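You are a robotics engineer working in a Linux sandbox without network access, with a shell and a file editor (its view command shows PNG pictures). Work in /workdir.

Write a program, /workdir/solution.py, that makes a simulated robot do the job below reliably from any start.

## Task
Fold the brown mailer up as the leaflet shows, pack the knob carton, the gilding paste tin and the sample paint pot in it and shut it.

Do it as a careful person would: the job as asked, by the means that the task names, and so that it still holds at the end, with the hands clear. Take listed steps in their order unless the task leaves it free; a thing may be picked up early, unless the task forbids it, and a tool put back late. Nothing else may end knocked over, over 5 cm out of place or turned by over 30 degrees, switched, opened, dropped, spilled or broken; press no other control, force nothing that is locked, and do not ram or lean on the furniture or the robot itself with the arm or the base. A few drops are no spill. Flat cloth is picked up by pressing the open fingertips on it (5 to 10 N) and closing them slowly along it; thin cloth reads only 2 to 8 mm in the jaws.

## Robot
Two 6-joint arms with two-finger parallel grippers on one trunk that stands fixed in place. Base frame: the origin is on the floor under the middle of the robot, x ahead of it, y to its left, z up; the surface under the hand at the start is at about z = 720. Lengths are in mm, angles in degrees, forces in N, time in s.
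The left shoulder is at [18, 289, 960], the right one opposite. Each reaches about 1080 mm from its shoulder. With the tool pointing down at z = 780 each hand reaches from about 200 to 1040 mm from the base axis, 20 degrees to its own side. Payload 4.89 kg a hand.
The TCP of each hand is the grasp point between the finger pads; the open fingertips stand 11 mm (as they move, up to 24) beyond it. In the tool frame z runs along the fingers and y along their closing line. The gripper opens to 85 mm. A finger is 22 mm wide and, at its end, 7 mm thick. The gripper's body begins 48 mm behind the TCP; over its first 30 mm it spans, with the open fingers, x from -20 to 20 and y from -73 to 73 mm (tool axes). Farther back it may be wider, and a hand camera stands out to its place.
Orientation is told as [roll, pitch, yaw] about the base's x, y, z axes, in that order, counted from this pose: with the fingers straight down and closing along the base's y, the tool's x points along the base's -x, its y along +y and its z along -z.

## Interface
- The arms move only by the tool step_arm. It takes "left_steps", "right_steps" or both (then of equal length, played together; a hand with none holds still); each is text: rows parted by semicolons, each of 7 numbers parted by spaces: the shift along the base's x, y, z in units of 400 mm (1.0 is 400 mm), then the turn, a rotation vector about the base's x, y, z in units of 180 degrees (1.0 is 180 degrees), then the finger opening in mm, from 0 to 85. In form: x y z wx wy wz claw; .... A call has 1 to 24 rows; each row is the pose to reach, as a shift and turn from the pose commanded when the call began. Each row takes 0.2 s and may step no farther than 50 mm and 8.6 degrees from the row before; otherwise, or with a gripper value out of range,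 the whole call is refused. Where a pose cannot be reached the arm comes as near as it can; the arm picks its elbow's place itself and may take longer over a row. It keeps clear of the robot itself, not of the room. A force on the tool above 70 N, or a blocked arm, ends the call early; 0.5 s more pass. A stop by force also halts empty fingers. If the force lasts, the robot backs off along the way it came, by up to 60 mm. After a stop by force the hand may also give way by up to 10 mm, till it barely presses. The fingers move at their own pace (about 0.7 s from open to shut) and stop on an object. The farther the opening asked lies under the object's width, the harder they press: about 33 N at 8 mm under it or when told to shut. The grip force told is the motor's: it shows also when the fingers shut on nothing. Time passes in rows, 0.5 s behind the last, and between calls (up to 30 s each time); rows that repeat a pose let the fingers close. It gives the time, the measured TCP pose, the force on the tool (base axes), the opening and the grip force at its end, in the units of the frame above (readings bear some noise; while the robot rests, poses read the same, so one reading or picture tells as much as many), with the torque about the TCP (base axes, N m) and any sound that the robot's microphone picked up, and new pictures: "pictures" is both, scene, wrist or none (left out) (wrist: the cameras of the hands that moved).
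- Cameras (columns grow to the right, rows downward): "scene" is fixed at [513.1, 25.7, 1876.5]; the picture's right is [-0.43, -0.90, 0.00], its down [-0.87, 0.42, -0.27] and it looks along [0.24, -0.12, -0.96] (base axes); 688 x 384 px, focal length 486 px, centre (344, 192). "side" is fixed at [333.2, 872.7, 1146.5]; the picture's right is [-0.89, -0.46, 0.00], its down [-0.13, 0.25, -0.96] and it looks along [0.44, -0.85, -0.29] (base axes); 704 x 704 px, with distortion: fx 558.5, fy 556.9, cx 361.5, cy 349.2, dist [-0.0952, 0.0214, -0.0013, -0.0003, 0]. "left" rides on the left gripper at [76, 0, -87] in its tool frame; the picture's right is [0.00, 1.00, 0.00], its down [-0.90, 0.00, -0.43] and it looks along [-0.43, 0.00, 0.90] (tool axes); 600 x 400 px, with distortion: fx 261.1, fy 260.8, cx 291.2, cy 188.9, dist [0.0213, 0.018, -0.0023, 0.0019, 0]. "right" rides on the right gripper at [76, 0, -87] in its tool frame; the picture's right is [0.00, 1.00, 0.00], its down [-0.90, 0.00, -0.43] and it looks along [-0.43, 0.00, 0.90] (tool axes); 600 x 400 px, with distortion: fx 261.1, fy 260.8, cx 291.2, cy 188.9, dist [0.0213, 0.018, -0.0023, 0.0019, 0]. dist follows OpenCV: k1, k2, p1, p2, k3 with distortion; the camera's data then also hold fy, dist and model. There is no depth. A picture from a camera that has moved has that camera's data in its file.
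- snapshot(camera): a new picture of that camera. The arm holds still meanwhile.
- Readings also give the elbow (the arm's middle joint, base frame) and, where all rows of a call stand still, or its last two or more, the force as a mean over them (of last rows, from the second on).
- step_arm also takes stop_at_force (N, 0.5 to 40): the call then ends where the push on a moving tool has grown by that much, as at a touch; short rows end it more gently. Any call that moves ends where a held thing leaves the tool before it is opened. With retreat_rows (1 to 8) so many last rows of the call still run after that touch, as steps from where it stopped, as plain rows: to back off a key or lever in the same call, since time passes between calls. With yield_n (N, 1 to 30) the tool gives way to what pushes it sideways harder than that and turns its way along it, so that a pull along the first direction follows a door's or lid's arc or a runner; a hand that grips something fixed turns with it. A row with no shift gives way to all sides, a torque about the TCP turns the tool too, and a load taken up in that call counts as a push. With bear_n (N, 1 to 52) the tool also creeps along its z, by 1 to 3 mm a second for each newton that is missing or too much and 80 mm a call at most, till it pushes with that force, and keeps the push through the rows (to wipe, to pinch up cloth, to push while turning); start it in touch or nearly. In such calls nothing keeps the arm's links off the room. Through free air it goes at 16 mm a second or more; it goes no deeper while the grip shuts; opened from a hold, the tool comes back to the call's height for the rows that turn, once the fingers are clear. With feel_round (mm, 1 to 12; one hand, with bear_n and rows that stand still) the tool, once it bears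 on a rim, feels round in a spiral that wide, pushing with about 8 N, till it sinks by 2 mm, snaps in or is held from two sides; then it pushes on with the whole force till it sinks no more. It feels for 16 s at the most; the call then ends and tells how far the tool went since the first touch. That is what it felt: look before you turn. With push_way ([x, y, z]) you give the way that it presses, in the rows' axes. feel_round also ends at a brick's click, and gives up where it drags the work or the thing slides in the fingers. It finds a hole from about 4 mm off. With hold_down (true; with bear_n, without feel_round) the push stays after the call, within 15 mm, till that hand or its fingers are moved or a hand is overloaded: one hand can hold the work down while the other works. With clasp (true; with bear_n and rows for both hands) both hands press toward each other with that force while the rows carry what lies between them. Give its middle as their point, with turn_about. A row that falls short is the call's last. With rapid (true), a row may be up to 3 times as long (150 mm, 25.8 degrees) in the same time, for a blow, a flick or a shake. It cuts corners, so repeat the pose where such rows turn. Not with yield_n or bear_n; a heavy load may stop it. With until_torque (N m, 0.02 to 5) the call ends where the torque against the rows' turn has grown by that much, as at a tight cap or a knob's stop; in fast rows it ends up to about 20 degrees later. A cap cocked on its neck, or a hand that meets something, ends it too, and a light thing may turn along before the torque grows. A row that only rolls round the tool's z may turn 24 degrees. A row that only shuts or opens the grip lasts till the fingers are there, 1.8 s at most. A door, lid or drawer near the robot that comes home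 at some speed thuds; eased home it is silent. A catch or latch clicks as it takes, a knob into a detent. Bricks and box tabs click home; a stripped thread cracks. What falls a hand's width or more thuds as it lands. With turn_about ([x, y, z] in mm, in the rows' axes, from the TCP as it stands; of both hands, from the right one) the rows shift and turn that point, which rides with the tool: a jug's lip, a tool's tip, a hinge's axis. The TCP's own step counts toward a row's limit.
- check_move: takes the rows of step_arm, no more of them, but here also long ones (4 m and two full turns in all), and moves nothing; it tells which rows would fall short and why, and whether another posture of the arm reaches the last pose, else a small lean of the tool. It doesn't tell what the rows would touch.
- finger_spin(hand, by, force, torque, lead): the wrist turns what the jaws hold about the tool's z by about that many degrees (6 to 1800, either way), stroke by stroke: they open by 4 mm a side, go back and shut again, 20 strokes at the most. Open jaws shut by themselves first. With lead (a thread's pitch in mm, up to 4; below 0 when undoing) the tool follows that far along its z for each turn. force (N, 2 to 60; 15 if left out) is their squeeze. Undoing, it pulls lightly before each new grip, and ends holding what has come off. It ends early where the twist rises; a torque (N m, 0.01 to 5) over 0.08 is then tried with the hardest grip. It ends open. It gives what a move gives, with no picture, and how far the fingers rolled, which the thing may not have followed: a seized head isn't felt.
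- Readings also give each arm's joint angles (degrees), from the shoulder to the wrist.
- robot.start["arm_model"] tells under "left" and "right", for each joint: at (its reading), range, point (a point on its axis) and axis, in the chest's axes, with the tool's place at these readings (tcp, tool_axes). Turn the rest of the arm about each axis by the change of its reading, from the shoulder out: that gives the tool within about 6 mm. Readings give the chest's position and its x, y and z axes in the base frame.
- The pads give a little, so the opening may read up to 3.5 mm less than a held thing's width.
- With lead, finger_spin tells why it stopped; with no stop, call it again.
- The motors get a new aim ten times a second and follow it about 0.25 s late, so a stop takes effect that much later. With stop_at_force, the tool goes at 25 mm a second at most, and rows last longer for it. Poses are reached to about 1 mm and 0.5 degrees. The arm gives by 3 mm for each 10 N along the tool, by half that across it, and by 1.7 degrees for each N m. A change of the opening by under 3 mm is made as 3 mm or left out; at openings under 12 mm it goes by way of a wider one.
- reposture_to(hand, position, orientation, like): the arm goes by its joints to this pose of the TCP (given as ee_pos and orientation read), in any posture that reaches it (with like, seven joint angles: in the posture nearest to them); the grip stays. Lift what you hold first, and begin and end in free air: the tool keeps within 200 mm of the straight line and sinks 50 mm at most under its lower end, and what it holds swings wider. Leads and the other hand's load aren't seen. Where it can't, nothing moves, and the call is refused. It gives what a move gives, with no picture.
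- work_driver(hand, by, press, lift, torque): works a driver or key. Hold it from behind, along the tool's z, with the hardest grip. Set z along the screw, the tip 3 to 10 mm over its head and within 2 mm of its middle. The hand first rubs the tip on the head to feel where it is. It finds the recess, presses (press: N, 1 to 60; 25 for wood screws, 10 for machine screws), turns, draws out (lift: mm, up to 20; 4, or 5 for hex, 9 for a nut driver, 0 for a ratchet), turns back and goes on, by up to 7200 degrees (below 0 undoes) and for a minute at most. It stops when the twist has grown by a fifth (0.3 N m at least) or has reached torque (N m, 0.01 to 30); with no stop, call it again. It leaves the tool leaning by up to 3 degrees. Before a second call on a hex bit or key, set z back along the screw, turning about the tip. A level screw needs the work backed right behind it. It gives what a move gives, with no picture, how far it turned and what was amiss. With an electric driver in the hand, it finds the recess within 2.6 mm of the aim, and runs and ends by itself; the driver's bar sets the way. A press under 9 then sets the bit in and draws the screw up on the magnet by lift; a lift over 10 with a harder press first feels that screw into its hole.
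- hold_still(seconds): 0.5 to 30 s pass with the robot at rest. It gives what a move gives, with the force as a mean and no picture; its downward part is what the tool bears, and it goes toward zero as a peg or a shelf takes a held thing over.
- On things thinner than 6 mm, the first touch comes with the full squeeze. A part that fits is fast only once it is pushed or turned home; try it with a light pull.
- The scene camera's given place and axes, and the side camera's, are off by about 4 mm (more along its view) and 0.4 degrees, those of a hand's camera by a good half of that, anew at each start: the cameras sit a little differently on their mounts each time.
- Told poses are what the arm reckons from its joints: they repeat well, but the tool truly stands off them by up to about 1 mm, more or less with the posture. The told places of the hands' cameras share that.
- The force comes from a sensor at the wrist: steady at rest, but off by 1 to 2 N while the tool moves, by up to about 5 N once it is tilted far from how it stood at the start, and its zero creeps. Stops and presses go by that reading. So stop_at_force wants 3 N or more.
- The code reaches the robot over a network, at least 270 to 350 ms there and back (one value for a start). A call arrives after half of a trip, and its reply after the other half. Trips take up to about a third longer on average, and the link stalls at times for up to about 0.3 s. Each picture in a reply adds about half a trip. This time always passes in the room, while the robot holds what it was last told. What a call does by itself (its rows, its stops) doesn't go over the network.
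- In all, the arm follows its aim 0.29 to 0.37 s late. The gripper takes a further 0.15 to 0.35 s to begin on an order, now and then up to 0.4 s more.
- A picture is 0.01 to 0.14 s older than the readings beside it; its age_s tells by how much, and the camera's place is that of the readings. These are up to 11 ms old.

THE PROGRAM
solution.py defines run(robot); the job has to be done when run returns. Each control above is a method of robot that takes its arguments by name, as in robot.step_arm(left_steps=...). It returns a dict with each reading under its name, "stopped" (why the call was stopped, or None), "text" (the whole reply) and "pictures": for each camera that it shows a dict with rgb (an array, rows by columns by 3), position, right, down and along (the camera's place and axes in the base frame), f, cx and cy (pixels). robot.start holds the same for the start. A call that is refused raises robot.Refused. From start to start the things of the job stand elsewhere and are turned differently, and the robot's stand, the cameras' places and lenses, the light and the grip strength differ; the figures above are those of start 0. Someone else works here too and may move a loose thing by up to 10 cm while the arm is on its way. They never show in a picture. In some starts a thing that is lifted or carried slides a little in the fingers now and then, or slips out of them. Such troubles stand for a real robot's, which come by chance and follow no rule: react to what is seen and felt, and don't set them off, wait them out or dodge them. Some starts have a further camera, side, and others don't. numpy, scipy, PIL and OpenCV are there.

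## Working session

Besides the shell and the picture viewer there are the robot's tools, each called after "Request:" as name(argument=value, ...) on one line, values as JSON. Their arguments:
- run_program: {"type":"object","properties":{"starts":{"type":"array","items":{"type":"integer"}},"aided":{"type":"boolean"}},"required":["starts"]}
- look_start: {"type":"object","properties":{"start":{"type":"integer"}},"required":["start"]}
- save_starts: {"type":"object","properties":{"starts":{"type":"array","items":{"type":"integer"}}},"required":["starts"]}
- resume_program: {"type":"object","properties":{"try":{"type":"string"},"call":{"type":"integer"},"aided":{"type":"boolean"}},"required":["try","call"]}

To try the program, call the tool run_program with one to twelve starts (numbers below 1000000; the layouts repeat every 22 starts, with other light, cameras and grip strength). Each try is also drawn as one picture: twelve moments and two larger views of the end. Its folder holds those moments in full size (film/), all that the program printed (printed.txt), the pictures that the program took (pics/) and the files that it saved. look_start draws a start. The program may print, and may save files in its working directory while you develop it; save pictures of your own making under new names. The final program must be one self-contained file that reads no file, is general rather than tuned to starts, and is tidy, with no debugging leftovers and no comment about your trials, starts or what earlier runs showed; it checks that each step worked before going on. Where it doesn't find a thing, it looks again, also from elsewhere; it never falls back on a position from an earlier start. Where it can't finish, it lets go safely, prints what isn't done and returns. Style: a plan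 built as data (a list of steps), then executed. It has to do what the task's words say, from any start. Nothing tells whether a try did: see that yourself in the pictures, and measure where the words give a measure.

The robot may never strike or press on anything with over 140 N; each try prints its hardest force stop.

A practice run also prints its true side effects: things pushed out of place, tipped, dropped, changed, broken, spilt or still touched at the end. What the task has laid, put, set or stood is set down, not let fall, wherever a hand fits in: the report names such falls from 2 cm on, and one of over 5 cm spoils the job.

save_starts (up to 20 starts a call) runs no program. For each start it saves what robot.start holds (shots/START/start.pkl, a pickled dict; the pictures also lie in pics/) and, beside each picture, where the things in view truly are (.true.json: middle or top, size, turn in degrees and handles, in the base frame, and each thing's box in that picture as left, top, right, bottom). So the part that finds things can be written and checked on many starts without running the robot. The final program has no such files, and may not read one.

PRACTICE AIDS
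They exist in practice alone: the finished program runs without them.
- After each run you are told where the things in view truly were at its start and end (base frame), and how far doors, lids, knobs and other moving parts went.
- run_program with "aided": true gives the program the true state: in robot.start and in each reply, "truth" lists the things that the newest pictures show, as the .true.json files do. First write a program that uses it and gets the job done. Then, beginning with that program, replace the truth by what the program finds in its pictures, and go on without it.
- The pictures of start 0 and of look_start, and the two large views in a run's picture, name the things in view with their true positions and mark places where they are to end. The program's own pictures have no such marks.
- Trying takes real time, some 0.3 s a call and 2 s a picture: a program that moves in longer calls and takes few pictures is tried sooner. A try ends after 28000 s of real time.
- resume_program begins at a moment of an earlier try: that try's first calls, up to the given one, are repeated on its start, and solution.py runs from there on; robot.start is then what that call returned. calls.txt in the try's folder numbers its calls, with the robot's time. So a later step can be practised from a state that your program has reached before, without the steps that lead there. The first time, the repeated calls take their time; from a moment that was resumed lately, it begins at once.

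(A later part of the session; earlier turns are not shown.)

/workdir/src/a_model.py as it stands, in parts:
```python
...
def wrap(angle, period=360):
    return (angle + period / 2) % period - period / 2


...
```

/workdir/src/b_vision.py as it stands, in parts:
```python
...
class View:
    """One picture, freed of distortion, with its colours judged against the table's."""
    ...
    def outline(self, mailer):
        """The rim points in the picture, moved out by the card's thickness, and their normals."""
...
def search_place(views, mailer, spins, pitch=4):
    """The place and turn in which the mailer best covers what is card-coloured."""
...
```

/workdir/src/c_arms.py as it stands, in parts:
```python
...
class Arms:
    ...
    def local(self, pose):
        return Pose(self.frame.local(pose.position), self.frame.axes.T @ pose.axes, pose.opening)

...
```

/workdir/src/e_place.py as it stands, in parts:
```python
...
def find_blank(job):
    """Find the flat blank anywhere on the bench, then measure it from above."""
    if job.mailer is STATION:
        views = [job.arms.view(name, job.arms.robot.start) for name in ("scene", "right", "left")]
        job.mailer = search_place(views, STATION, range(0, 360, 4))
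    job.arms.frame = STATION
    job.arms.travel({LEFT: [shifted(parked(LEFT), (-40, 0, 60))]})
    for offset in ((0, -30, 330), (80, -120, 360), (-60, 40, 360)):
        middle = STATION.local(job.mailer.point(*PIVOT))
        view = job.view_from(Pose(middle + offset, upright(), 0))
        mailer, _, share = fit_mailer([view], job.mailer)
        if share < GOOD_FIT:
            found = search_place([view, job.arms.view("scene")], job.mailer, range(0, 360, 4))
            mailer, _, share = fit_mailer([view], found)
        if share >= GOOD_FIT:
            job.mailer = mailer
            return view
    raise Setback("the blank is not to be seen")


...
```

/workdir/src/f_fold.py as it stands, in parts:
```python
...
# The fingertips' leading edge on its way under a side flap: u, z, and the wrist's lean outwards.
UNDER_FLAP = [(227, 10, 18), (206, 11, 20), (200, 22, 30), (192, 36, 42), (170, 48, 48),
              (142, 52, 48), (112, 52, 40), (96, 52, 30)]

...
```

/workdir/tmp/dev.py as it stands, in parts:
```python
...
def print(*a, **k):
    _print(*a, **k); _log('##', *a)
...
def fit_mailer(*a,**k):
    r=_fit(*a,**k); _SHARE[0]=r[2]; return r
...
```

```bash
cd /workdir; cat src/g_pack.py src/h_shut.py src/p_plan.py; cat tmp/dev.py tmp/build.sh tmp/res.py
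```

```text
# ---------------------------------------------------------------- packing

# The grip is how far above its bottom the fingertips hold a good. The wrist leans away from the
# standing lid, the more so the nearer the good's spot in the tray lies to it.
Good = namedtuple("Good", "name top width grip spot lean")
GOODS = [Good("knob carton", Top(34, 60, 28, False), 34, 11, (-33, -8), 10),
         Good("gilding paste tin", Top(35, None, 20, True), 43, 6.5, (26, 25), 22),
         Good("sample paint pot", Top(40, None, 33, False), 40, 15, (30, -22), 6)]
BOARD = 9.0  # thickness of the board that the goods wait on
VANTAGES = [(460, 190, 360), (250, 80, 360), (480, 20, 330), (330, 300, 330)]
GATE = (165, -25)  # beside the tray, where a good is lifted over the wall
SEEN = 0.85


def find_good(job, good):
    """Search for a good from afar and measure it from close above. Also gives its neighbours."""
    job.arms.frame = STATION
    for vantage in VANTAGES:
        view = job.view_from(Pose(vantage, upright(), 0))
        rough = {other: find_top(view, other.top, BOARD, STATION.point(*vantage[:2]), 260, 2)
                 for other in GOODS[GOODS.index(good):]}
        if rough[good].score < SEEN:
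            continue
        place = rough.pop(good).place
        view = job.view_from(Pose(STATION.local(place) + (0, 45, 170), upright(), 0))
        place = find_top(view, good.top, BOARD, place, 110, 2).place
        around = view.project(place + 36 * np.array([heading(a) for a in range(0, 360, 10)]))
        floor = BOARD if np.median(view.sample(view.card, around)) > 0 else 0
        close = find_top(view, good.top, floor, place, 10, 1)
        if close.score >= SEEN:
            return close, [other.place for other in rough.values() if other.score >= SEEN]
    raise Setback(f"the {good.name} is not to be seen")


def holding(good, place, camera=-90, opening=None):
    """The pose in which the hand holds a good whose bottom is at the place."""
    return aim(place + good.grip * UP, tilted(camera, good.lean, camera), opening,
               (0, 0, reach(good.width)))


def set_down(arms, side, depth, opening):
    """Lower what the hand holds until it stands, and let go of it."""
    arms.move({side: [shifted(arms.pose(side), -depth * UP)]}, 3, True, stop_at_force=3)
    arms.grip(side, min(opening, 85))


def pack(job, good):
    arms = job.arms
    sighting, neighbours = find_good(job, good)
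    arms.frame = job.mailer
    place, gate = job.mailer.local(sighting.place), np.array([*GATE, 0.0])
    neighbours = sorted((job.mailer.local(other) - place for other in neighbours), key=np.linalg.norm)
    camera = -90
    if good.top.length:
        camera = sighting.azimuth - job.mailer.yaw
    elif neighbours:
        camera = np.degrees(np.arctan2(neighbours[0][1], neighbours[0][0]))
    camera = wrap(camera + 70, 180) - 70

    arms.travel({RIGHT: [holding(good, place + 80 * UP, camera, good.width + 20),
                         holding(good, place + 40 * UP, camera)]})
    require(not arms.move({RIGHT: [holding(good, place, camera)]}, 5, stop_at_force=4),
            f"the fingers met something on their way round the {good.name}")
    require(-2.5 < arms.grip(RIGHT, good.width - 4) - good.width < 4,
            f"the {good.name} is not between the fingers")

    way = np.linspace(0, gate - place, 50)[:, :2]
    crowded = any(np.linalg.norm(way - other[:2], axis=1).min() < 75 for other in neighbours)
    height = UP * (47 if crowded else 20)
    spot = np.array([*good.spot, CARD])
    over_wall = [holding(good, gate + 73 * UP), holding(good, spot + 70 * UP)]
    arms.move({RIGHT: [holding(good, place * (1, 1, 0) + height, camera), STAY,
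                       holding(good, gate + height), STAY, over_wall[0], STAY, STAY,
                       over_wall[1], STAY]}, 25, True)
    require(arms.width(RIGHT) > good.width - 2.5, f"the {good.name} is no longer in the hand")
    if arms.move({RIGHT: [holding(good, spot + 14 * UP)]}, 5, True, stop_at_force=4):
        arms.move({RIGHT: [over_wall[1], STAY, STAY, over_wall[0], STAY,
                           holding(good, gate + (40, 0, 20))]}, 25, True)
        raise Setback(f"there is no room for the {good.name}")
    set_down(arms, RIGHT, 20, good.width + 6)
    arms.travel({RIGHT: [shifted(arms.pose(RIGHT), 80 * UP), STAY, over_wall[0]]}, 25)


def check_packed(job, good):
    sighting = find_top(job.look(), good.top, CARD, job.mailer.origin, 80, 1)
    u, v, _ = job.mailer.local(sighting.place)
    require(sighting.score >= SEEN and abs(u) < 70 and abs(v) < 42,
            f"the {good.name} is not in the tray")


# ---------------------------------------------------------------- shutting the lid

LID_HINGE = (57.5, 59.7)  # v and z
LID_LENGTH, LID_HALF_WIDTH = 109.7, 81.7


def by_lid(u, along, ahead, angle=0):
    """A point so far along the lid from its hinge, and so far ahead of its inner side."""
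    return np.array([u, *LID_HINGE]) + pitched(angle) @ (0, -ahead, along)


def at_wing(side, beyond, ahead, opening, along=56):
    """From the side, with the front finger's pad so far beyond the wing's crease and ahead."""
    azimuth = 90 - 90 * side
    return aim(by_lid(side * (LID_HALF_WIDTH + beyond), along, ahead - opening / 2),
               tilted(azimuth, 55, azimuth), opening, (0, 0, reach(opening)))


WING = [(36, -30, 45), (34, -5, 45), (29, 10, 45), (19, 21, 45), (8, 27, 45), (-2, 29, 45),
        (-14, 28, 45), (-24, 21, 40), (-31, 12, 30), (-33, 8, 14), (-33, 4.5, 6)]
TUCK = [(36, -5), (31, 10), (21, 22), (10, 29), (0, 33), (-9, 35), (-9, 35)]


def pinch_wing(arms, side):
    """Sweep a wing round and press it flat against the lid, so that it rests turned well in."""
    arms.travel({side: [at_wing(side, 110, -30, 45, 90), at_wing(side, *WING[0])]})
    arms.move({side: [at_wing(side, *row) for row in WING[1:]]}, 10)
    require(2 < arms.grip(side, 0) < 14, "the wing is not between the fingers")


def release_wing(arms, side):
    arms.move({side: [at_wing(side, -33, 15, 30)] * 4
               + [at_wing(side, -20, 28, 50), at_wing(side, 40, 28, 50)]}, 15)


def fold_lid_flaps(job):
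    """Fold the wings and the tuck forward. The left hand steadies the lid by its wing."""
    def at_tuck(beyond, ahead, u=-5):
        return aim(by_lid(u, LID_LENGTH + beyond, ahead), upright(0), 0)

    arms = job.arms
    hold_wall(arms, RIGHT)
    pinch_wing(arms, LEFT)
    release_wall(arms, RIGHT)
    arms.back_off(RIGHT)
    arms.travel({RIGHT: [over_wall(230, 110, 45)]})
    pinch_wing(arms, RIGHT)
    release_wing(arms, RIGHT)
    arms.travel({RIGHT: [at_wing(RIGHT, 60, -10, 0, 190), at_tuck(75, -25, 20), at_tuck(36, -20)]})
    arms.move({RIGHT: [at_tuck(*row) for row in TUCK]}, 10)
    arms.travel({RIGHT: [at_tuck(15, 35), at_tuck(70, 25), at_tuck(70, 25, 200)]}, 25)
    release_wing(arms, LEFT)


# The lid's angle, and where the front finger holds the tuck: beyond the lid's end and ahead.
ARC = [(10, -4, 29), (20, -5, 29), (30, -6, 29), (40, -8, 28), (50, -10, 28), (58, -11, 28),
       (62, -11, 28), (65, -12, 28), (67, -13, 28), (69, -14, 28)]
# The lid's angle, how far along it the rear finger presses, the opening, and the wrist's pitch.
PRESS = [(72, 82, 44, 20), (80, 85, 44, 0), (86, 85, 44, -8), (89, 92, 20, -8), (90, 100, 0, 0)]


def shut_lid(job):
    """Lead the lid over by its corner, the tuck held in; once that is inside, press it home."""
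    def at_corner(angle, beyond, ahead, slack=1):
        opening = (max(ahead, 28) + 1.5) / cosd(angle / 2) + slack
        return aim(by_lid(-5, LID_LENGTH + beyond, ahead, angle), pitched(angle / 2) @ upright(0),
                   opening, (0, opening / 2, reach(opening)))

    def on_lid(angle, along, opening, pitch):
        return aim(by_lid(-5, along, -CARD / 2, angle), pitched(pitch) @ upright(0), opening,
                   (0, -opening / 2, reach(opening)))

    def behind(gap, z=25, u=-5):
        return aim((u, 68.2 + gap, z), tilted(125, 45, 125), 0)

    arms, start = job.arms, np.clip(job.mailer.folds["lid"], 0, 55)
    arms.travel({LEFT: [behind(50, 110, -190), behind(40, 60), behind(8)],
                 RIGHT: [shifted(parked(RIGHT), 120 * UP), at_corner(start, 75, 10, 15)]})
    arms.move({LEFT: [behind(-1)],
               RIGHT: [at_corner(start, *row)
                       for row in ((55, 15, 15), (32, 26, 15), (10, 30, 10), (-3, 30, 4))]}, 10)
    arms.move({RIGHT: [at_corner(*row) for row in ARC if row[0] > start] + [STAY] * 2}, 6)
    arms.move({RIGHT: [pose for row in PRESS for pose in (on_lid(*row), STAY, STAY)]}, 8)
    arms.touch(RIGHT, shifted(arms.pose(RIGHT), -12 * UP), 20)
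    arms.back_off(RIGHT)
    arms.travel({LEFT: [behind(40, 80)]})


FROM_THE_SIDE = [Pose((200, 20, z), tilted(0, 30, -90), 0) for z in (130, 170)]


def check_shut(job):
    job.look({"lid": 90, "tuck": 90}, FROM_THE_SIDE)
    require(job.mailer.folds["lid"] > 84 and job.mailer.folds["tuck"] > 70, "the lid is not shut")


# ---------------------------------------------------------------- the plan

Step = namedtuple("Step", "title action check")
TRIES = 4


def folded(angles):
    """The check that the creases rest at about the given angles, or beyond."""
    def check(job):
        job.look(angles)
        short = [name for name, angle in angles.items() if job.mailer.folds[name] < angle - 15]
        require(not short, f"not folded far enough: {', '.join(short)}")
    return check


def check_rolled(job, side):
    """Locked tabs are heard rather than seen; but only they keep the walls upright."""
    locked = job.mailer.folds[f"{HAND[side]} inner wall"] > 80
    folded(both(side, 90, "outer wall") | {"front wall": 90, "back wall": 90})(job)
    require(locked, "the wall is not locked")


PLAN = [
    Step("lay the blank square", lay_square, calibrate),
    Step("fold the front wall up", fold_front_wall, folded({"front wall": 72})),
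    Step("start the back wall's crease", start_back_crease, folded({"back wall": 28})),
    Step("fold the back wall up", fold_back_wall, folded({"back wall": 66})),
    *(Step(f"fold the {HAND[side]} ears in", partial(fold_ears, side=side),
           folded(both(side, 85, "front ear", "back ear"))) for side in (RIGHT, LEFT)),
    *(Step(f"raise the {HAND[side]} flap", partial(raise_flap, side=side),
           folded(both(side, 45, "outer wall") | both(side, 10, "wall top", "inner wall")))
      for side in (RIGHT, LEFT)),
    *(Step(f"roll the {HAND[side]} wall in", partial(roll_wall, side=side),
           partial(check_rolled, side=side))
      for side in (LEFT, RIGHT)),
    *(Step(f"pack the {good.name}", partial(pack, good=good), partial(check_packed, good=good))
      for good in GOODS),
    Step("fold the lid's wings and tuck", fold_lid_flaps,
         folded({"left wing": 98, "right wing": 98, "tuck": 52})),
    Step("shut the lid", shut_lid, check_shut),
]


def release(arms, side):
    """Set down what the hand carries, and open it if it is shut on something."""
    arms.take_stock(side)
    width, opening = arms.width(side), arms.aims[side].opening
    if 25 < opening < width - 1:
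        set_down(arms, side, 90, width + 6)
    elif opening < width - 1:
        arms.grip(side, min(width + 25, 85))


def let_go(arms):
    for action in (release, Arms.back_off):
        for side in HAND:
            try:
                action(arms, side)
            except (Setback, arms.robot.Refused) as trouble:
                print(f"  while letting go: {trouble}")


def carry_out(job, step):
    for _ in range(TRIES):
        print(step.title)
        try:
            step.action(job)
        except Setback as setback:
            print(f"  setback: {setback}")
            let_go(job.arms)
        try:
            return step.check(job)
        except Setback as setback:
            print(f"  check failed: {setback}")
    raise Setback(f"{TRIES} tries did not do it")


def run(robot):
    job = Job(robot)
    for index, step in enumerate(PLAN):
        try:
            carry_out(job, step)
        except (Setback, robot.Refused) as trouble:
            print(f"Giving up ({trouble}). Not done: {'; '.join(s.title for s in PLAN[index:])}.")
            let_go(job.arms)
            return
    print("The mailer is folded, packed and shut.")


# ======== development hooks ========
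import time as _time, pickle as _pickle
_T0 = _time.time(); np.set_printoptions(suppress=True)
def _log(*a):
    with open('log.txt', 'a') as f: _print(*a, file=f)
_print = print
def print(*a, **k):
    _print(*a, **k); _log('##', *a)
def _abbr(n): return ''.join(w[0] for w in n.split())
_PIV={'back wall':(0,56.5),'front wall':(0,-56.5),'left outer wall':(-93.3,0),'right outer wall':(93.3,0),'brown mailer':(0,0)}
def _truth(reply): return {t['name'].replace('brown mailer ', ''): t for t in reply.get('truth') or []}
def _true_frame(T):
    A=np.array([_PIV[n] for n in _PIV if n in T]); B=np.array([T[n].get('pivot',T[n]['centre'])[:2] for n in _PIV if n in T])
    if len(A)==0: return None
    a=A-A.mean(0); q=B-B.mean(0)
    yaw=np.degrees(np.arctan2((a[:,0]*q[:,1]-a[:,1]*q[:,0]).sum(),(a*q).sum()))
    if len(A)<3:
        if 'brown mailer' not in T: return None
        yaw=T['brown mailer']['yaw']
    c=B.mean(0)-turn(UP,yaw)[:2,:2]@A.mean(0)
    return Mailer(*c,yaw,{('tuck' if n=='tuck flap' else n.replace('lid wing','wing')):t['now'] for n,t in T.items() if 'now' in t})
def _folds(m): return ' '.join('%s=%.0f'%(_abbr(n),a) for n,a in m.folds.items() if abs(a)>1.5)
class _Spy:
    def __init__(s, robot): s.r=robot; s.start=robot.start; s.Refused=robot.Refused; s.n=0; s.shot=robot.start; s.time=0
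    def snapshot(s, camera):
        s.n+=1; r=s.r.snapshot(camera=camera); _log(s.n,'snapshot',camera)
        if camera=='right': s.shot=r
        return r
    def hold_still(s, **k): s.n+=1; return s.r.hold_still(**k)
    def step_arm(s, **k):
        s.n+=1; L=s.r.step_arm(**k); F=_JOB.arms.frame; s.time=L['time']; o=[]
        for h in ('left','right'):
            if h+'_steps' in k: o.append('%s %s F%s w%.1f/%.0f'%(h[0],np.round(F.local(np.array(L[h+'_ee_pos'])),1),np.round(np.array(L[h+'_contact_force'])@F.axes),L[h+'_gripper_width'],L[h+'_grasp_force']))
        m=_true_frame(_truth(L))
        extra=[l[:170] for l in L['text'].split('\n') if l and not any(l.startswith(x) for x in('time','left_','right_','chest','left j','right j','stops so','stopped in'))]
        _log(s.n,'t%.0f/%.0f'%(L['time'],_time.time()-_T0),*o,(L['stopped'] or '').replace('the force on the tool','F').replace('stopped in ','').replace(' hand','')[:44],*extra,'' if m is None else '| %s %.1f %s'%(np.round(F.local(m.origin)[:2],1),wrap(m.yaw-F.yaw),_folds(m)))
        return L
def _compare(tag, job):
    e=job.mailer; m=_true_frame(_truth(job.arms.robot.shot))
    _log('   LOOK',tag,'c%d'%job.arms.robot.n,np.round(e.origin[:2],1),round(e.yaw,1),'share %.2f'%_SHARE[0],_folds(e))
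    if m is not None: _log('   TRUE err',np.round(m.local(e.origin)[:2],1),round(wrap(e.yaw-m.yaw),2),_folds(m))
    _pickle.dump((e.origin,e.yaw,e.folds,job.mount),open('state_%03d.pkl'%job.arms.robot.n,'wb'))
_SHARE=[0]
_fit=fit_mailer
def fit_mailer(*a,**k):
    r=_fit(*a,**k); _SHARE[0]=r[2]; return r
_look=Job.look
def _look2(job,*a,**k):
    try: return _look(job,*a,**k)
    finally: _compare('look',job)
Job.look=_look2
_top=find_top
def find_top(view,top,floor,middle,radius,pitch):
    s=_top(view,top,floor,middle,radius,pitch); n=[g.name for g in GOODS if g.top==top]; t=_truth(_JOB.arms.robot.shot).get(n[0]) if n else None
    _log('   TOP',n,'floor',floor,'r',radius,'%.2f'%s.score,np.round(s.place),'az %.0f'%s.azimuth,'' if t is None else 'err %s true z %.0f yaw %.0f'%(np.round(s.place[:2]-t['centre'][:2]),t['centre'][2],t['yaw'])); return s
_find=find_blank
def find_blank(job):
    v=_find(job); _compare('find',job); _log('   CLOTH',cloth_on(job.mailer,v)); return v
_init=Job.__init__
def _init2(job,robot):
    global _JOB; _JOB=job; _init(job,robot)
    if RESUME and robot.start['time']>1:
        key=min(RESUME,key=lambda t:abs(t-robot.start['time'])); robot.n,o,yaw,folds,mount=RESUME[key]; job.mailer=job.arms.frame=Mailer(o[0],o[1],yaw,folds); job.mount=np.array(mount)
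        for side in HAND: job.arms.aims[side]=job.arms.aims[side]._replace(opening=0)
Job.__init__=_init2
_carry=carry_out
def carry_out(job,step):
    _log('STEP',step.title,'after call',job.arms.robot.n)
    _carry(job,step)
    if step.check is calibrate: _compare('calib',job); _log('   mount',np.round(job.mount,2))
_run=run
def run(robot):
    PLAN[:]=PLAN[FIRST:LAST] if robot.start['time']>1 or not RESUME else PLAN[:LAST0]
    spy=_Spy(robot); _run(spy); AFTER(_JOB); _print('sim %.0f real %.0f calls %d'%(spy.time,_time.time()-_T0,spy.n))
RESUME=None; FIRST=0; LAST=None; LAST0=None
def AFTER(job): pass
#!/bin/bash
# build.sh            -> clean program;  build.sh dev "extra python" -> with hooks
cd /workdir; cat src/[a-p]_*.py > solution.py
if [ "$1" = dev ]; then cat tmp/dev.py >> solution.py; echo "$2" >> solution.py; fi
python3 -m pyflakes solution.py 2>/dev/null; python3 -c "import ast;ast.parse(open('solution.py').read())"; wc -l solution.py
"""res.py FIRST LAST run_dir[:call] ...   -> dev build that resumes at PLAN[FIRST]; prints the call numbers"""
import sys,re,pickle,subprocess,glob
first,last=int(sys.argv[1]),sys.argv[2]
G={}; exec(''.join(open(f).read() for f in sorted(glob.glob('/workdir/src/[a-p]_*.py'))),G); title=G['PLAN'][first].title; R={}; extra=''
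for a in sys.argv[3:]:
    if '=' in a or a.startswith('exec'): extra+='\n'+a; continue
    d,_,c=a.partition(':'); d=glob.glob('/workdir/runs/'+d)[0]
    c=int(c) if c else int(re.search(r'STEP %s after call (\d+)'%re.escape(title),open(d+'/log.txt').read())[1])
    f=max(x for x in glob.glob(d+'/state_*.pkl') if int(x[-7:-4])<=c)
    o,yaw,folds,mount=pickle.load(open(f,'rb')); t=float([l for l in open(d+'/calls.txt') if l.split()[0]==str(c)][0].split()[1])
    R[t]=(c,[round(float(x),2) for x in o],round(float(yaw),2),{k:round(float(v),1) for k,v in folds.items()},[round(float(x),3) for x in mount]); print(d.split('/')[-1],'call',c,'t',t,f[-13:])
subprocess.run(['/workdir/tmp/build.sh','dev','FIRST=%d; LAST=%s; RESUME=%r%s'%(first,last,R,extra)])
```

```bash
cd /workdir; python3 - <<'E'
p='src/f_fold.py'; s=open(p).read()
s=s.replace("""UNDER_FLAP = [(227, 10, 18), (206, 11, 20), (200, 22, 30), (192, 36, 42), (170, 48, 48),
              (142, 52, 48), (112, 52, 40), (96, 52, 30)]""","""UNDER_FLAP = [(227, 10, 18), (206, 11, 20), (200, 18, 26), (185, 28, 34), (160, 36, 42),
              (135, 44, 45), (112, 51, 40), (96, 52, 30)]""")
open(p,'w').write(s)
E
cat tmp/cl.py; ls runs/057_start101 runs/057_start101/pics; cut -c1-200 runs/057_start101/log.txt | head -40
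```

```text
import sys,glob,json,pickle,numpy as np,cv2
G={}; exec(''.join(open(f).read() for f in sorted(glob.glob('/workdir/src/[a-p]_*.py'))),G); globals().update(G)
out=[]
for d in sorted(glob.glob('runs/05[0-3]_start*')):
    f=d+'/pics/004_right'
    try: P=json.load(open(f+'.json'))
    except: continue
    P['rgb']=cv2.imread(f+'.png')[...,::-1]
    v=View(P,0); o,yaw,folds,_=pickle.load(open(d+'/state_003.pkl','rb')); m=Mailer(o[0],o[1],yaw)
    c=cloth_on(m,v); print(d,c if c is None else (np.round(c),np.round(m.local(c))))
    if c is not None:
        im=np.ascontiguousarray(v.rgb[...,::-1]).astype(np.uint8); cv2.circle(im,tuple(int(x) for x in v.project(c+10*UP)),4,(0,0,255),-1); out.append(im)
cv2.imwrite('tmp/m.png',np.hstack(out))
runs/057_start101:
calls.txt
film
film.png
log.txt
pics
printed.txt
solution.py

runs/057_start101/pics:
000_left.json
000_left.png
000_right.json
000_right.png
000_scene.json
000_scene.png
000_side.json
000_side.png
004_right.json
004_right.png
005_scene.json
005_scene.png
007_right.json
007_right.png
008_scene.json
008_scene.png
011_right.json
011_right.png
012_scene.json
012_scene.png
018_right.json
018_right.png
019_scene.json
019_scene.png
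021_right.json
021_right.png
022_scene.json
022_scene.png
025_right.json
025_right.png
026_scene.json
026_scene.png
032_right.json
032_right.png
033_scene.json
033_scene.png
035_right.json
035_right.png
036_scene.json
036_scene.png
039_right.json
039_right.png
040_scene.json
040_scene.png
046_right.json
046_right.png
047_scene.json
047_scene.png
049_right.json
049_right.png
050_scene.json
050_scene.png
053_right.json
053_right.png
054_scene.json
054_scene.png
STEP lay the blank square after call 0
## lay the blank square
1 t3/2 l [-300.3  -40.8  230.1] F[0. 0. 0.] w0.0/25  | [110. 208.] -19.0 
2 t7/5 r [123.3 222.3 329.3] F[-0. -1. -1.] w0.0/25  | [110. 208.] -19.5 
3 snapshot right
4 snapshot scene
5 t10/9 r [203.4 132.1 359.5] F[-0.  0. -1.] w0.0/25  | [110. 208.] -19.5 
6 snapshot right
7 snapshot scene
8 t13/13 r [ 67.9 287.4 358.5] F[ 0. -0.  0.] w0.0/25  right hand out of reach, approached as far as the arm can: row 6 (row 6: joint 3 at its end (1 is at the shoulder); short by 7.0 mm and 0.0 degre
9 t14/14 r [ 66.9 287.2 358.7] F[ 0. -1. -0.] w0.0/25  right hand out of reach, approached as far as the arm can: row 1 (row 1: joint 3 at its end (1 is at the shoulder); short by 6.0 mm and 0.0 degre
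10 snapshot right
11 snapshot scene
##   setback: the blank is not to be seen
12 t18/17 l [-299.9  -40.2  300.1] F[-0.  0. -0.] w0.0/25  | [110. 208.] -19.5 
13 t19/18 r [ 67.7 285.6 367.1] F[-0. -0. -0.] w0.0/25  right hand out of reach, approached as far as the arm can: row 2 (row 2: joint 3 at its end (1 is at the shoulder); short by 10.0 mm and 0.0 deg
##   while letting go: a hand fell short of its way
##   check failed: the blank does not lie square
## lay the blank square
14 t20/19 l [-299.9  -39.9  230.2] F[-0.  1.  1.] w0.0/25  | [110. 208.] -19.5 
15 t22/20 r [123.  222.2 329.9] F[-1.  0. -1.] w0.0/25  | [110. 208.] -19.5 
16 snapshot right
17 snapshot scene
18 t25/24 r [203.5 132.2 359.8] F[-0.  0. -0.] w0.0/25  | [110. 208.] -19.5 
19 snapshot right
20 snapshot scene
21 t28/28 r [ 67.  286.7 360.3] F[-0. -1.  0.] w0.0/25  right hand out of reach, approached as far as the arm can: row 6 (row 6: joint 3 at its end (1 is at the shoulder); short by 7.0 mm and 0.0 degr
22 t29/29 r [ 67.2 287.7 358.5] F[ 1. -0. -1.] w0.0/24  right hand out of reach, approached as far as the arm can: row 1 (row 1: joint 3 at its end (1 is at the shoulder); short by 5.0 mm and 0.0 degr
23 snapshot right
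24 snapshot scene
##   setback: the blank is not to be seen
25 t32/32 l [-300.2  -40.1  299.9] F[ 0.  0. -0.] w0.0/25  | [110. 208.] -19.5 
26 t34/33 r [ 68.1 285.8 365.9] F[ 0.  0. -0.] w0.0/25  right hand out of reach, approached as far as the arm can: row 2 (row 2: joint 3 at its end (1 is at the shoulder); short by 10.0 mm and 0.0 deg
##   while letting go: a hand fell short of its way
##   check failed: the blank does not lie square
## lay the blank square
27 t35/34 l [-300.   -39.4  230.1] F[ 0. -0.  0.] w0.0/24  | [110. 208.] -19.5 
28 t38/36 r [122.5 222.8 330.3] F[ 1. -1.  0.] w0.0/25  | [110. 208.] -19.5 
29 snapshot right
30 snapshot scene
```

```bash
cd /workdir; cat > tmp/f101.py <<'E'
import sys,glob,json,pickle,numpy as np,cv2
G={}; exec(''.join(open(f).read() for f in sorted(glob.glob('/workdir/src/[a-p]_*.py'))),G); globals().update(G)
np.set_printoptions(suppress=True,precision=2)
def load(f,op=None):
    P=json.load(open(f+'.json')); P['rgb']=cv2.imread(f+'.png')[...,::-1]; return View(P,op)
d=sys.argv[1]
vs=[load(d+'/pics/000_scene'),load(d+'/pics/000_right',85),load(d+'/pics/000_left',85)]
m=search_place(vs,STATION,range(0,360,4)); print(m.origin,m.yaw,STATION.local(m.origin),wrap(m.yaw-STATION.yaw))
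out=[]
for n in sys.argv[2:]:
    v=load(d+'/pics/'+n,0)
    f,_,s=fit_mailer([v],m); print(n,STATION.local(f.origin),wrap(f.yaw-STATION.yaw),s)
    im=np.ascontiguousarray(v.rgb[...,::-1]).astype(np.uint8)
    im=cv2.resize(im,None,fx=2,fy=2)
    for p in v.outline(f)[0]: cv2.circle(im,tuple(int(x*2+0.5) for x in p),1,(0,0,255),-1)
    out.append(im)
    f,mo,s=fit_mailer([v],m,mount=np.zeros(6)); print(n,STATION.local(f.origin),wrap(f.yaw-STATION.yaw),s,mo)
cv2.imwrite('tmp/m.png',np.vstack(out))
E
python3 tmp/f101.py runs/057_start101 004_right 007_right
```

```text
[ 750. -108.  720.] -110.0 [108. 210.   0.] -20.0
004_right [113.9 204.2   0. ] -19.290298147828224 0.5619469026548672
004_right [111.26 204.38   0.  ] -19.56251151603385 0.9026548672566371 [-0.01 -3.02  6.32 -0.1   0.04  0.02]
007_right [111.86 205.35   0.  ] -19.153015514947185 0.6826923076923077
007_right [112.21 203.94   0.  ] -19.47851835748935 0.9186602870813397 [-0.01 -2.39  5.   -0.19  0.14  0.07]
```

View /workdir/tmp/m.png

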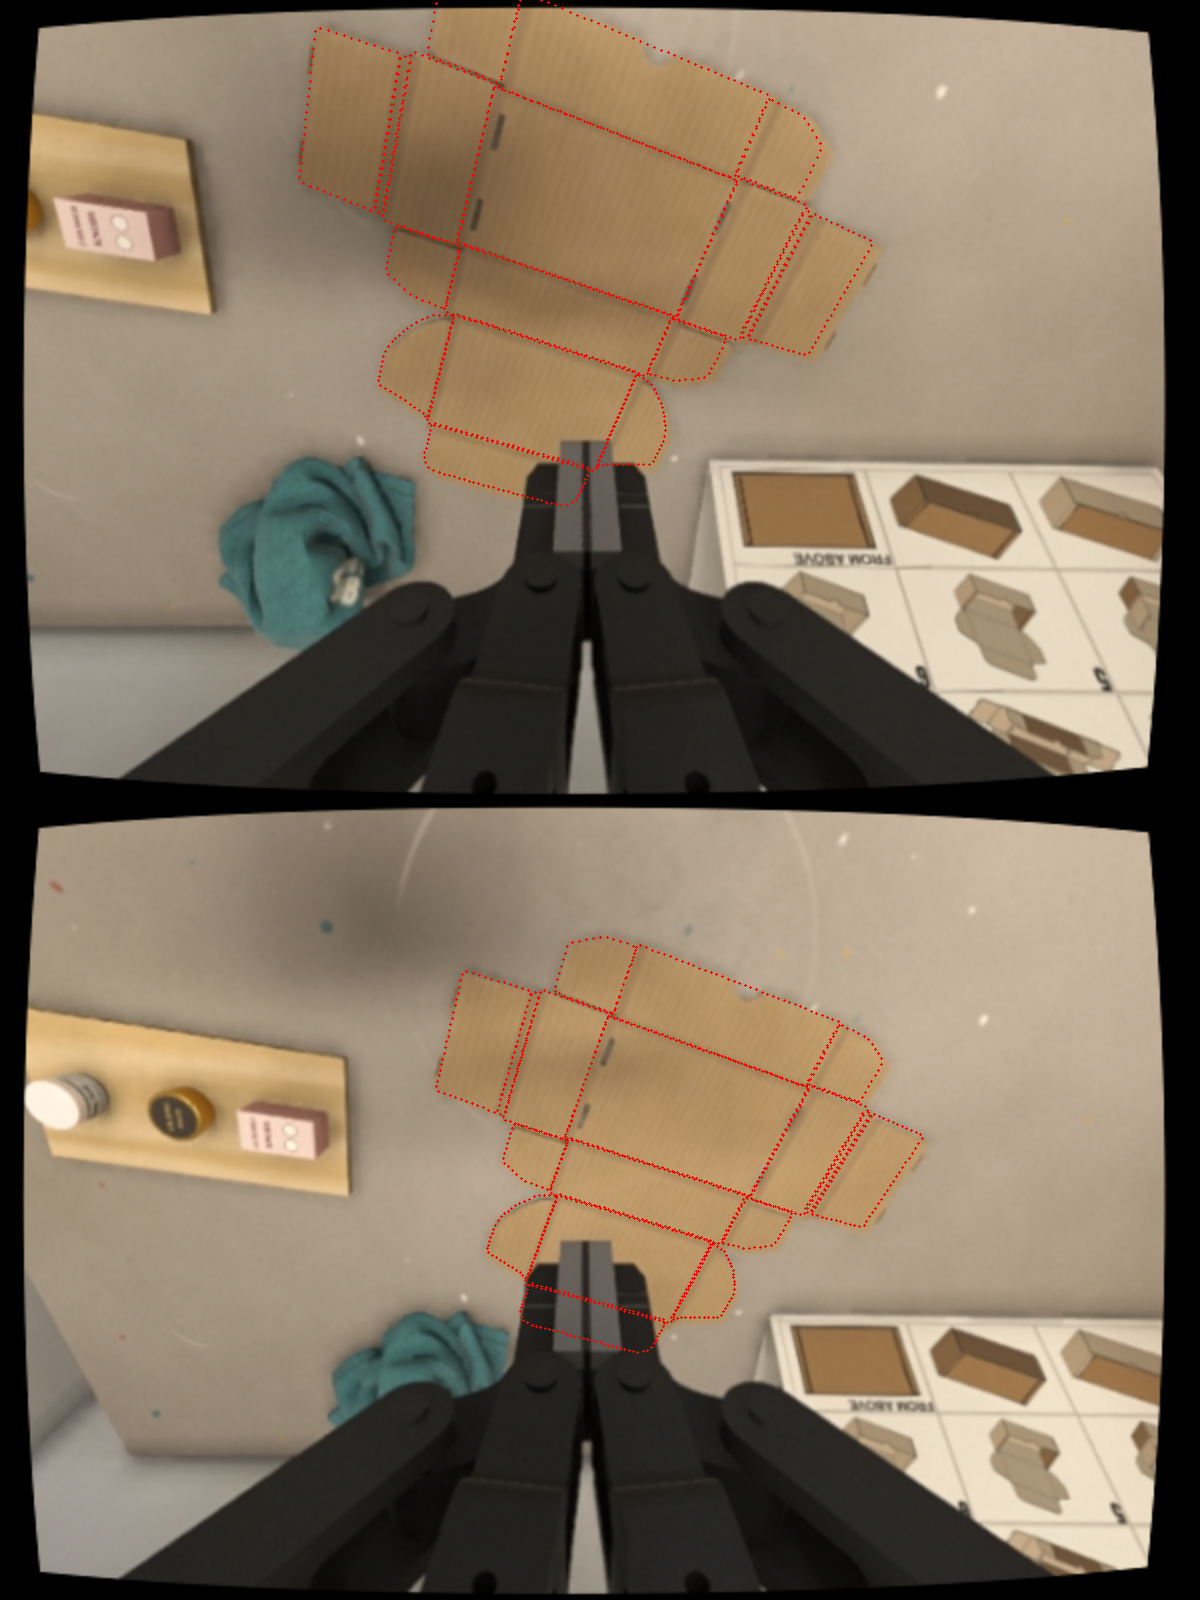

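```bash
cd /workdir; ls shots | tr '\n' ' '; python3 - <<'E'
import glob,json
for f in sorted(glob.glob('shots/*/pics/*scene.true.json')+glob.glob('shots/*/*scene.true.json')):
    T=json.load(open(f)); T=T if isinstance(T,list) else T.get('things',T)
    print(f.split('/')[1],[ (t['centre'][2]) for t in T if t['name']=='brown mailer'],end=' ')
E
echo; grep -h mount runs/05[0-7]*/log.txt | grep -v "##" | head -30
```

```text
0 1 10 11 12 13 14 15 16 17 18 19 2 20 21 3 4 5 6 7 8 9 0 [721.0] 1 [722.0] 10 [721.0] 11 [721.0] 12 [722.0] 13 [721.0] 14 [721.0] 15 [721.0] 16 [722.0] 17 [721.0] 18 [721.0] 19 [721.0] 2 [721.0] 20 [721.0] 21 [721.0] 3 [721.0] 4 [721.0] 5 [721.0] 6 [721.0] 7 [721.0] 8 [721.0] 9 [721.0] 
   mount [-0.13  2.29  5.03  0.23  0.    0.  ]
   mount [ 1.57  2.26 -0.06  0.17 -0.06  0.  ]
   mount [-0.08  1.33 -1.13  0.11  0.06  0.03]
   mount [ 0.41 -0.23 -4.72 -0.05  0.04  0.03]
   mount [ 0.86  0.37  1.02 -0.06 -0.01  0.01]
   mount [ 1.06  0.92  5.31  0.07 -0.11 -0.03]
   mount [ 2.49 -0.87  4.37  0.01 -0.04  0.03]
   mount [ 1.24 -0.42  1.83 -0.05 -0.15 -0.05]
   mount [ 0.1  -0.78  4.93  0.02 -0.11 -0.05]
   mount [ 2.77 -0.91  4.38  0.02 -0.04  0.03]
   mount [0.19 1.46 0.59 0.08 0.06 0.03]
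   mount [-0.08  2.65  4.72  0.19  0.03  0.01]
   mount [ 0.75 -0.43  3.96 -0.01 -0.02  0.01]
   mount [ 1.97  0.03  0.44  0.01 -0.03  0.02]
   mount [-0.24  2.17  5.77  0.24 -0.11 -0.06]
   mount [ 2.29  0.73 -0.58  0.05 -0.14 -0.03]
   mount [ 1.85  2.8   3.24  0.18 -0.01  0.03]
   mount [ 3.46  0.75  3.33  0.07 -0.15 -0.01]
   mount [-0.57  0.99  1.94  0.08  0.14  0.05]
   mount [ 0.7   0.76 -3.3  -0.01  0.06  0.04]
   mount [-2.91  2.73  2.26  0.14  0.22  0.05]
   mount [-0.33  0.7   1.64 -0.   -0.09 -0.05]
   mount [ 4.35  2.   -3.81  0.03 -0.27 -0.05]
```

```bash
cd /workdir; python3 - <<'E'
p='src/e_place.py'; s=open(p).read()
s=s.replace("((0, -30, 330), (80, -120, 360), (-60, 40, 360))","((0, -30, 330), (80, -120, 360), (-60, -60, 290))")
s=s.replace("fit_mailer([view], job.mailer)\n","fit_mailer([view], job.mailer, mount=job.mount)\n")
s=s.replace("fit_mailer([view], found)\n","fit_mailer([view], found, mount=job.mount)\n")
open(p,'w').write(s)
E
tmp/build.sh dev ""
```

```text
1353 solution.py
```

Request:
run_program(starts=[101,111,112,113,114,115,116,117], aided=true)

```text
start 101: the program ran to its end; ended at 520 s after 192 calls; force stops 1, the hardest at 70 N; side effects: none; picture: runs/058_start101/film.png
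truly, at the start (base frame, mm): brown mailer middle [748.0, -110.0, 721.0], turned -109.0 degrees; knob carton middle [753.0, -454.0, 743.0], turned 171.0 degrees; brown mailer inside top [752.0, -111.0, 723.0], turned -109.0 degrees; gilding paste tin middle [739.0, -538.0, 739.0], turned 171.0 degrees; sample paint pot middle [726.0, -622.0, 745.0], turned 171.0 degrees; brown mailer front wall middle [668.0, -82.0, 721.0], turned to 0.0 degrees (shut 90.0, open 0.0); brown mailer right front ear middle [631.0, -190.0, 721.0], turned to -0.0 degrees (shut 90.0, open 0.0); brown mailer left front ear middle [707.0, 26.0, 721.0], turned to -0.0 degrees (shut 90.0, open 0.0); brown mailer right outer wall middle [707.0, -226.0, 721.0], turned to -0.0 degrees (shut 90.0, open 0.0); brown mailer left outer wall middle [789.0, 5.0, 721.0], turned to -0.0 degrees (shut 90.0, open 0.0); brown mailer right wall top middle [697.0, -256.0, 721.0], turned to 0.0 degrees (shut 90.0, open 0.0); brown mailer left wall top middle [800.0, 36.0, 721.0], turned to 0.0 degrees (shut 90.0, open 0.0); brown mailer right inner wall middle [686.0, -286.0, 721.0], turned to 0.0 degrees (shut 90.0, open 0.0); brown mailer left inner wall middle [810.0, 66.0, 721.0], turned to 0.0 degrees (shut 90.0, open 0.0); brown mailer back wall middle [829.0, -139.0, 721.0], turned to -0.0 degrees (shut 90.0, open 0.0)
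truly, at the end (base frame, mm): brown mailer middle [559.0, 45.0, 721.0], turned -91.0 degrees; knob carton middle [753.0, -454.0, 743.0], turned 171.0 degrees; brown mailer inside top [563.0, 45.0, 723.0], turned -91.0 degrees; gilding paste tin middle [739.0, -538.0, 739.0], turned 171.0 degrees; sample paint pot middle [726.0, -622.0, 745.0], turned 171.0 degrees; brown mailer right inner wall middle [557.0, -135.0, 749.0], turned to 23.4 degrees (shut 90.0, open 0.0); brown mailer left inner wall middle [561.0, 157.0, 787.0], turned to 45.2 degrees (shut 90.0, open 0.0); brown mailer left wall top middle [561.0, 180.0, 766.0], turned to 51.5 degrees (shut 90.0, open 0.0); brown mailer right lid wing middle [664.0, -59.0, 824.0], turned to -0.4 degrees (shut 90.0, open 0.0); brown mailer left lid wing middle [667.0, 147.0, 824.0], turned to -1.2 degrees (shut 90.0, open 0.0); brown mailer right wall top middle [557.0, -108.0, 732.0], turned to 0.8 degrees (shut 90.0, open 0.0); brown mailer right front ear middle [514.0, -52.0, 755.0], turned to 69.7 degrees (shut 90.0, open 0.0); brown mailer left front ear middle [518.0, 139.0, 756.0], turned to 84.0 degrees (shut 90.0, open 0.0); brown mailer left outer wall middle [561.0, 160.0, 742.0], turned to 44.5 degrees (shut 90.0, open 0.0); brown mailer right back ear middle [606.0, -56.0, 756.0], turned to 64.7 degrees (shut 90.0, open 0.0); brown mailer right outer wall middle [558.0, -77.0, 726.0], turned to 9.9 degrees (shut 90.0, open 0.0)
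truly, parts that move: brown mailer front wall turns from 90 (shut) to 0 (open) degrees: 0 at the start, 0 to 132 on the way, 70.6 at the end; brown mailer right front ear turns from 90 (shut) to 0 (open) degrees: -0 at the start, -0 to 166.4 on the way, 69.7 at the end; brown mailer left front ear turns from 90 (shut) to 0 (open) degrees: -0 at the start, -0 to 162.9 on the way, 84 at the end; brown mailer right outer wall turns from 90 (shut) to 0 (open) degrees: -0 at the start, -0 to 65.1 on the way, 9.9 at the end; brown mailer left outer wall turns from 90 (shut) to 0 (open) degrees: -0 at the start, -0.1 to 96.7 on the way, 44.5 at the end; brown mailer right wall top turns from 90 (shut) to 0 (open) degrees: 0 at the start, 0 to 5.2 on the way, 0.8 at the end; brown mailer left wall top turns from 90 (shut) to 0 (open) degrees: 0 at the start, -0.3 to 87.6 on the way, 51.5 at the end; brown mailer right inner wall turns from 90 (shut) to 0 (open) degrees: 0 at the start, 0 to 52.5 on the way, 23.4 at the end
lay the blank square
fold the front wall up
start the back wall's crease
fold the back wall up
fold the right ears in
fold the left ears in
raise the right flap
  setback: a hand was stopped: stopped in row 14 (right hand): the force on the tool passed its limit at 70 N (the readings are from after the stop); the commanded pose is now the measured one
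raise the left flap
roll the left wall in
  setback: the inner wall has not come down
  check failed: the mailer cannot be made out
roll the left wall in
  setback: the inner wall has not come down
  check failed: not folded far enough: front wall, back wall
roll the left wall in
  setback: the fingers slipped off the ears
  check failed: not folded far enough: left outer wall, front wall, back wall
roll the left wall in
  setback: the fingers slipped off the ears
  check failed: not folded far enough: left outer wall, front wall, back wall
Giving up (4 tries did not do it). Not done: roll the left wall in; roll the right wall in; pack the knob carton; pack the gilding paste tin; pack the sample paint pot; fold the lid's wings and tuck; shut the lid.
sim 520 real 664 calls 192

start 111: the program ran to its end; ended at 735 s after 269 calls; force stops 0; side effects: none; picture: runs/058_start111/film.png
truly, at the start (base frame, mm): brown mailer middle [780.0, -71.0, 722.0], turned -138.0 degrees; knob carton middle [723.0, -374.0, 743.0], turned -173.0 degrees; brown mailer inside top [783.0, -74.0, 723.0], turned -138.0 degrees; gilding paste tin middle [732.0, -458.0, 739.0], turned -173.0 degrees; sample paint pot middle [742.0, -543.0, 745.0], turned -173.0 degrees; order board middle [732.0, -458.0, 724.0], turned -173.0 degrees; brown mailer right front ear middle [639.0, -85.0, 722.0], turned to -0.0 degrees (shut 90.0, open 0.0); brown mailer front wall middle [723.0, -8.0, 722.0], turned to 0.1 degrees (shut 90.0, open 0.0); brown mailer right inner wall middle [642.0, -196.0, 722.0], turned to -0.0 degrees (shut 90.0, open 0.0); brown mailer right outer wall middle [690.0, -153.0, 722.0], turned to 0.0 degrees (shut 90.0, open 0.0); brown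 mailer right wall top middle [666.0, -175.0, 722.0], turned to 0.0 degrees (shut 90.0, open 0.0); brown mailer left front ear middle [809.0, 69.0, 722.0], turned to 0.0 degrees (shut 90.0, open 0.0)
truly, at the end (base frame, mm): brown mailer middle [546.0, 7.0, 721.0], turned -90.0 degrees; knob carton middle [539.0, 40.0, 737.0], turned 90.0 degrees; brown mailer inside top [550.0, 7.0, 723.0], turned -90.0 degrees; gilding paste tin middle [572.0, -20.0, 733.0], turned 90.0 degrees; sample paint pot middle [523.0, -23.0, 740.0], turned -175.0 degrees; brown mailer left wall top middle [547.0, 97.0, 779.0], turned to 91.5 degrees (shut 90.0, open 0.0); brown mailer right wall top middle [546.0, -83.0, 779.0], turned to 92.6 degrees (shut 90.0, open 0.0); brown mailer left outer wall middle [547.0, 100.0, 751.0], turned to 89.5 degrees (shut 90.0, open 0.0); brown mailer left front ear middle [515.0, 97.0, 749.0], turned to 89.5 degrees (shut 90.0, open 0.0); brown mailer right front ear middle [515.0, -83.0, 749.0], turned to 89.5 degrees (shut 90.0, open 0.0); brown mailer right outer wall middle [546.0, -87.0, 751.0], turned to 89.5 degrees (shut 90.0, open 0.0); brown mailer left inner wall middle [547.0, 93.0, 751.0], turned to 87.8 degrees (shut 90.0, open 0.0); brown mailer right inner wall middle [546.0, -80.0, 751.0], turned to 86.7 degrees (shut 90.0, open 0.0); brown mailer left lid wing middle [547.0, 84.0, 756.0], turned to 103.3 degrees (shut 90.0, open 0.0); brown mailer left back ear middle [578.0, 97.0, 749.0], turned to 89.5 degrees (shut 90.0, open 0.0); brown mailer right lid wing middle [547.0, -71.0, 756.0], turned to 101.8 degrees (shut 90.0, open 0.0)
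truly, parts that move: brown mailer right front ear turns from 90 (shut) to 0 (open) degrees: -0 at the start, -0 to 165.1 on the way, 89.5 at the end; brown mailer front wall turns from 90 (shut) to 0 (open) degrees: 0.1 at the start, 0 to 133.6 on the way, 89.3 at the end; brown mailer right inner wall turns from 90 (shut) to 0 (open) degrees: -0 at the start, -0 to 108.2 on the way, 86.7 at the end; brown mailer right outer wall turns from 90 (shut) to 0 (open) degrees: 0 at the start, 0 to 98.9 on the way, 89.5 at the end; brown mailer right wall top turns from 90 (shut) to 0 (open) degrees: 0 at the start, -3.9 to 94 on the way, 92.6 at the end; brown mailer left front ear turns from 90 (shut) to 0 (open) degrees: 0 at the start, 0 to 162.8 on the way, 89.5 at the end; brown mailer back wall turns from 90 (shut) to 0 (open) degrees: 0.3 at the start, -0 to 92 on the way, 91 at the end; brown mailer right back ear turns from 90 (shut) to 0 (open) degrees: -0 at the start, -0 to 163.4 on the way, 89.5 at the end
lay the blank square
fold the front wall up
start the back wall's crease
fold the back wall up
fold the right ears in
fold the left ears in
raise the right flap
raise the left flap
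roll the left wall in
roll the right wall in
pack the knob carton
pack the gilding paste tin
pack the sample paint pot
fold the lid's wings and tuck
shut the lid
The mailer is folded, packed and shut.
sim 735 real 1242 calls 269

start 112: the program ran to its end; ended at 596 s after 222 calls; force stops 0; side effects: none; picture: runs/058_start112/film.png
truly, at the start (base frame, mm): brown mailer middle [743.0, -99.0, 721.0], turned -105.0 degrees; knob carton middle [623.0, -421.0, 743.0], turned -82.0 degrees; brown mailer inside top [747.0, -100.0, 723.0], turned -105.0 degrees; gilding paste tin middle [707.0, -410.0, 739.0], turned -82.0 degrees; sample paint pot middle [791.0, -399.0, 745.0], turned -82.0 degrees; brown mailer front wall middle [660.0, -77.0, 722.0], turned to 0.0 degrees (shut 90.0, open 0.0); brown mailer left front ear middle [691.0, 33.0, 722.0], turned to -0.0 degrees (shut 90.0, open 0.0); order board middle [707.0, -410.0, 724.0], turned -82.0 degrees; brown mailer right front ear middle [632.0, -189.0, 722.0], turned to 0.0 degrees (shut 90.0, open 0.0); brown mailer right inner wall middle [695.0, -280.0, 722.0], turned to -0.0 degrees (shut 90.0, open 0.0); brown mailer right wall top middle [703.0, -249.0, 722.0], turned to -0.0 degrees (shut 90.0, open 0.0); brown mailer left outer wall middle [774.0, 19.0, 721.0], turned to -0.0 degrees (shut 90.0, open 0.0); brown mailer right outer wall middle [711.0, -218.0, 721.0], turned to 0.0 degrees (shut 90.0, open 0.0); brown mailer left wall top middle [783.0, 50.0, 721.0], turned to 0.0 degrees (shut 90.0, open 0.0); brown mailer left inner wall middle [791.0, 81.0, 721.0], turned to 0.0 degrees (shut 90.0, open 0.0); brown mailer back wall middle [826.0, -121.0, 722.0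], turned to 0.2 degrees (shut 90.0, open 0.0)
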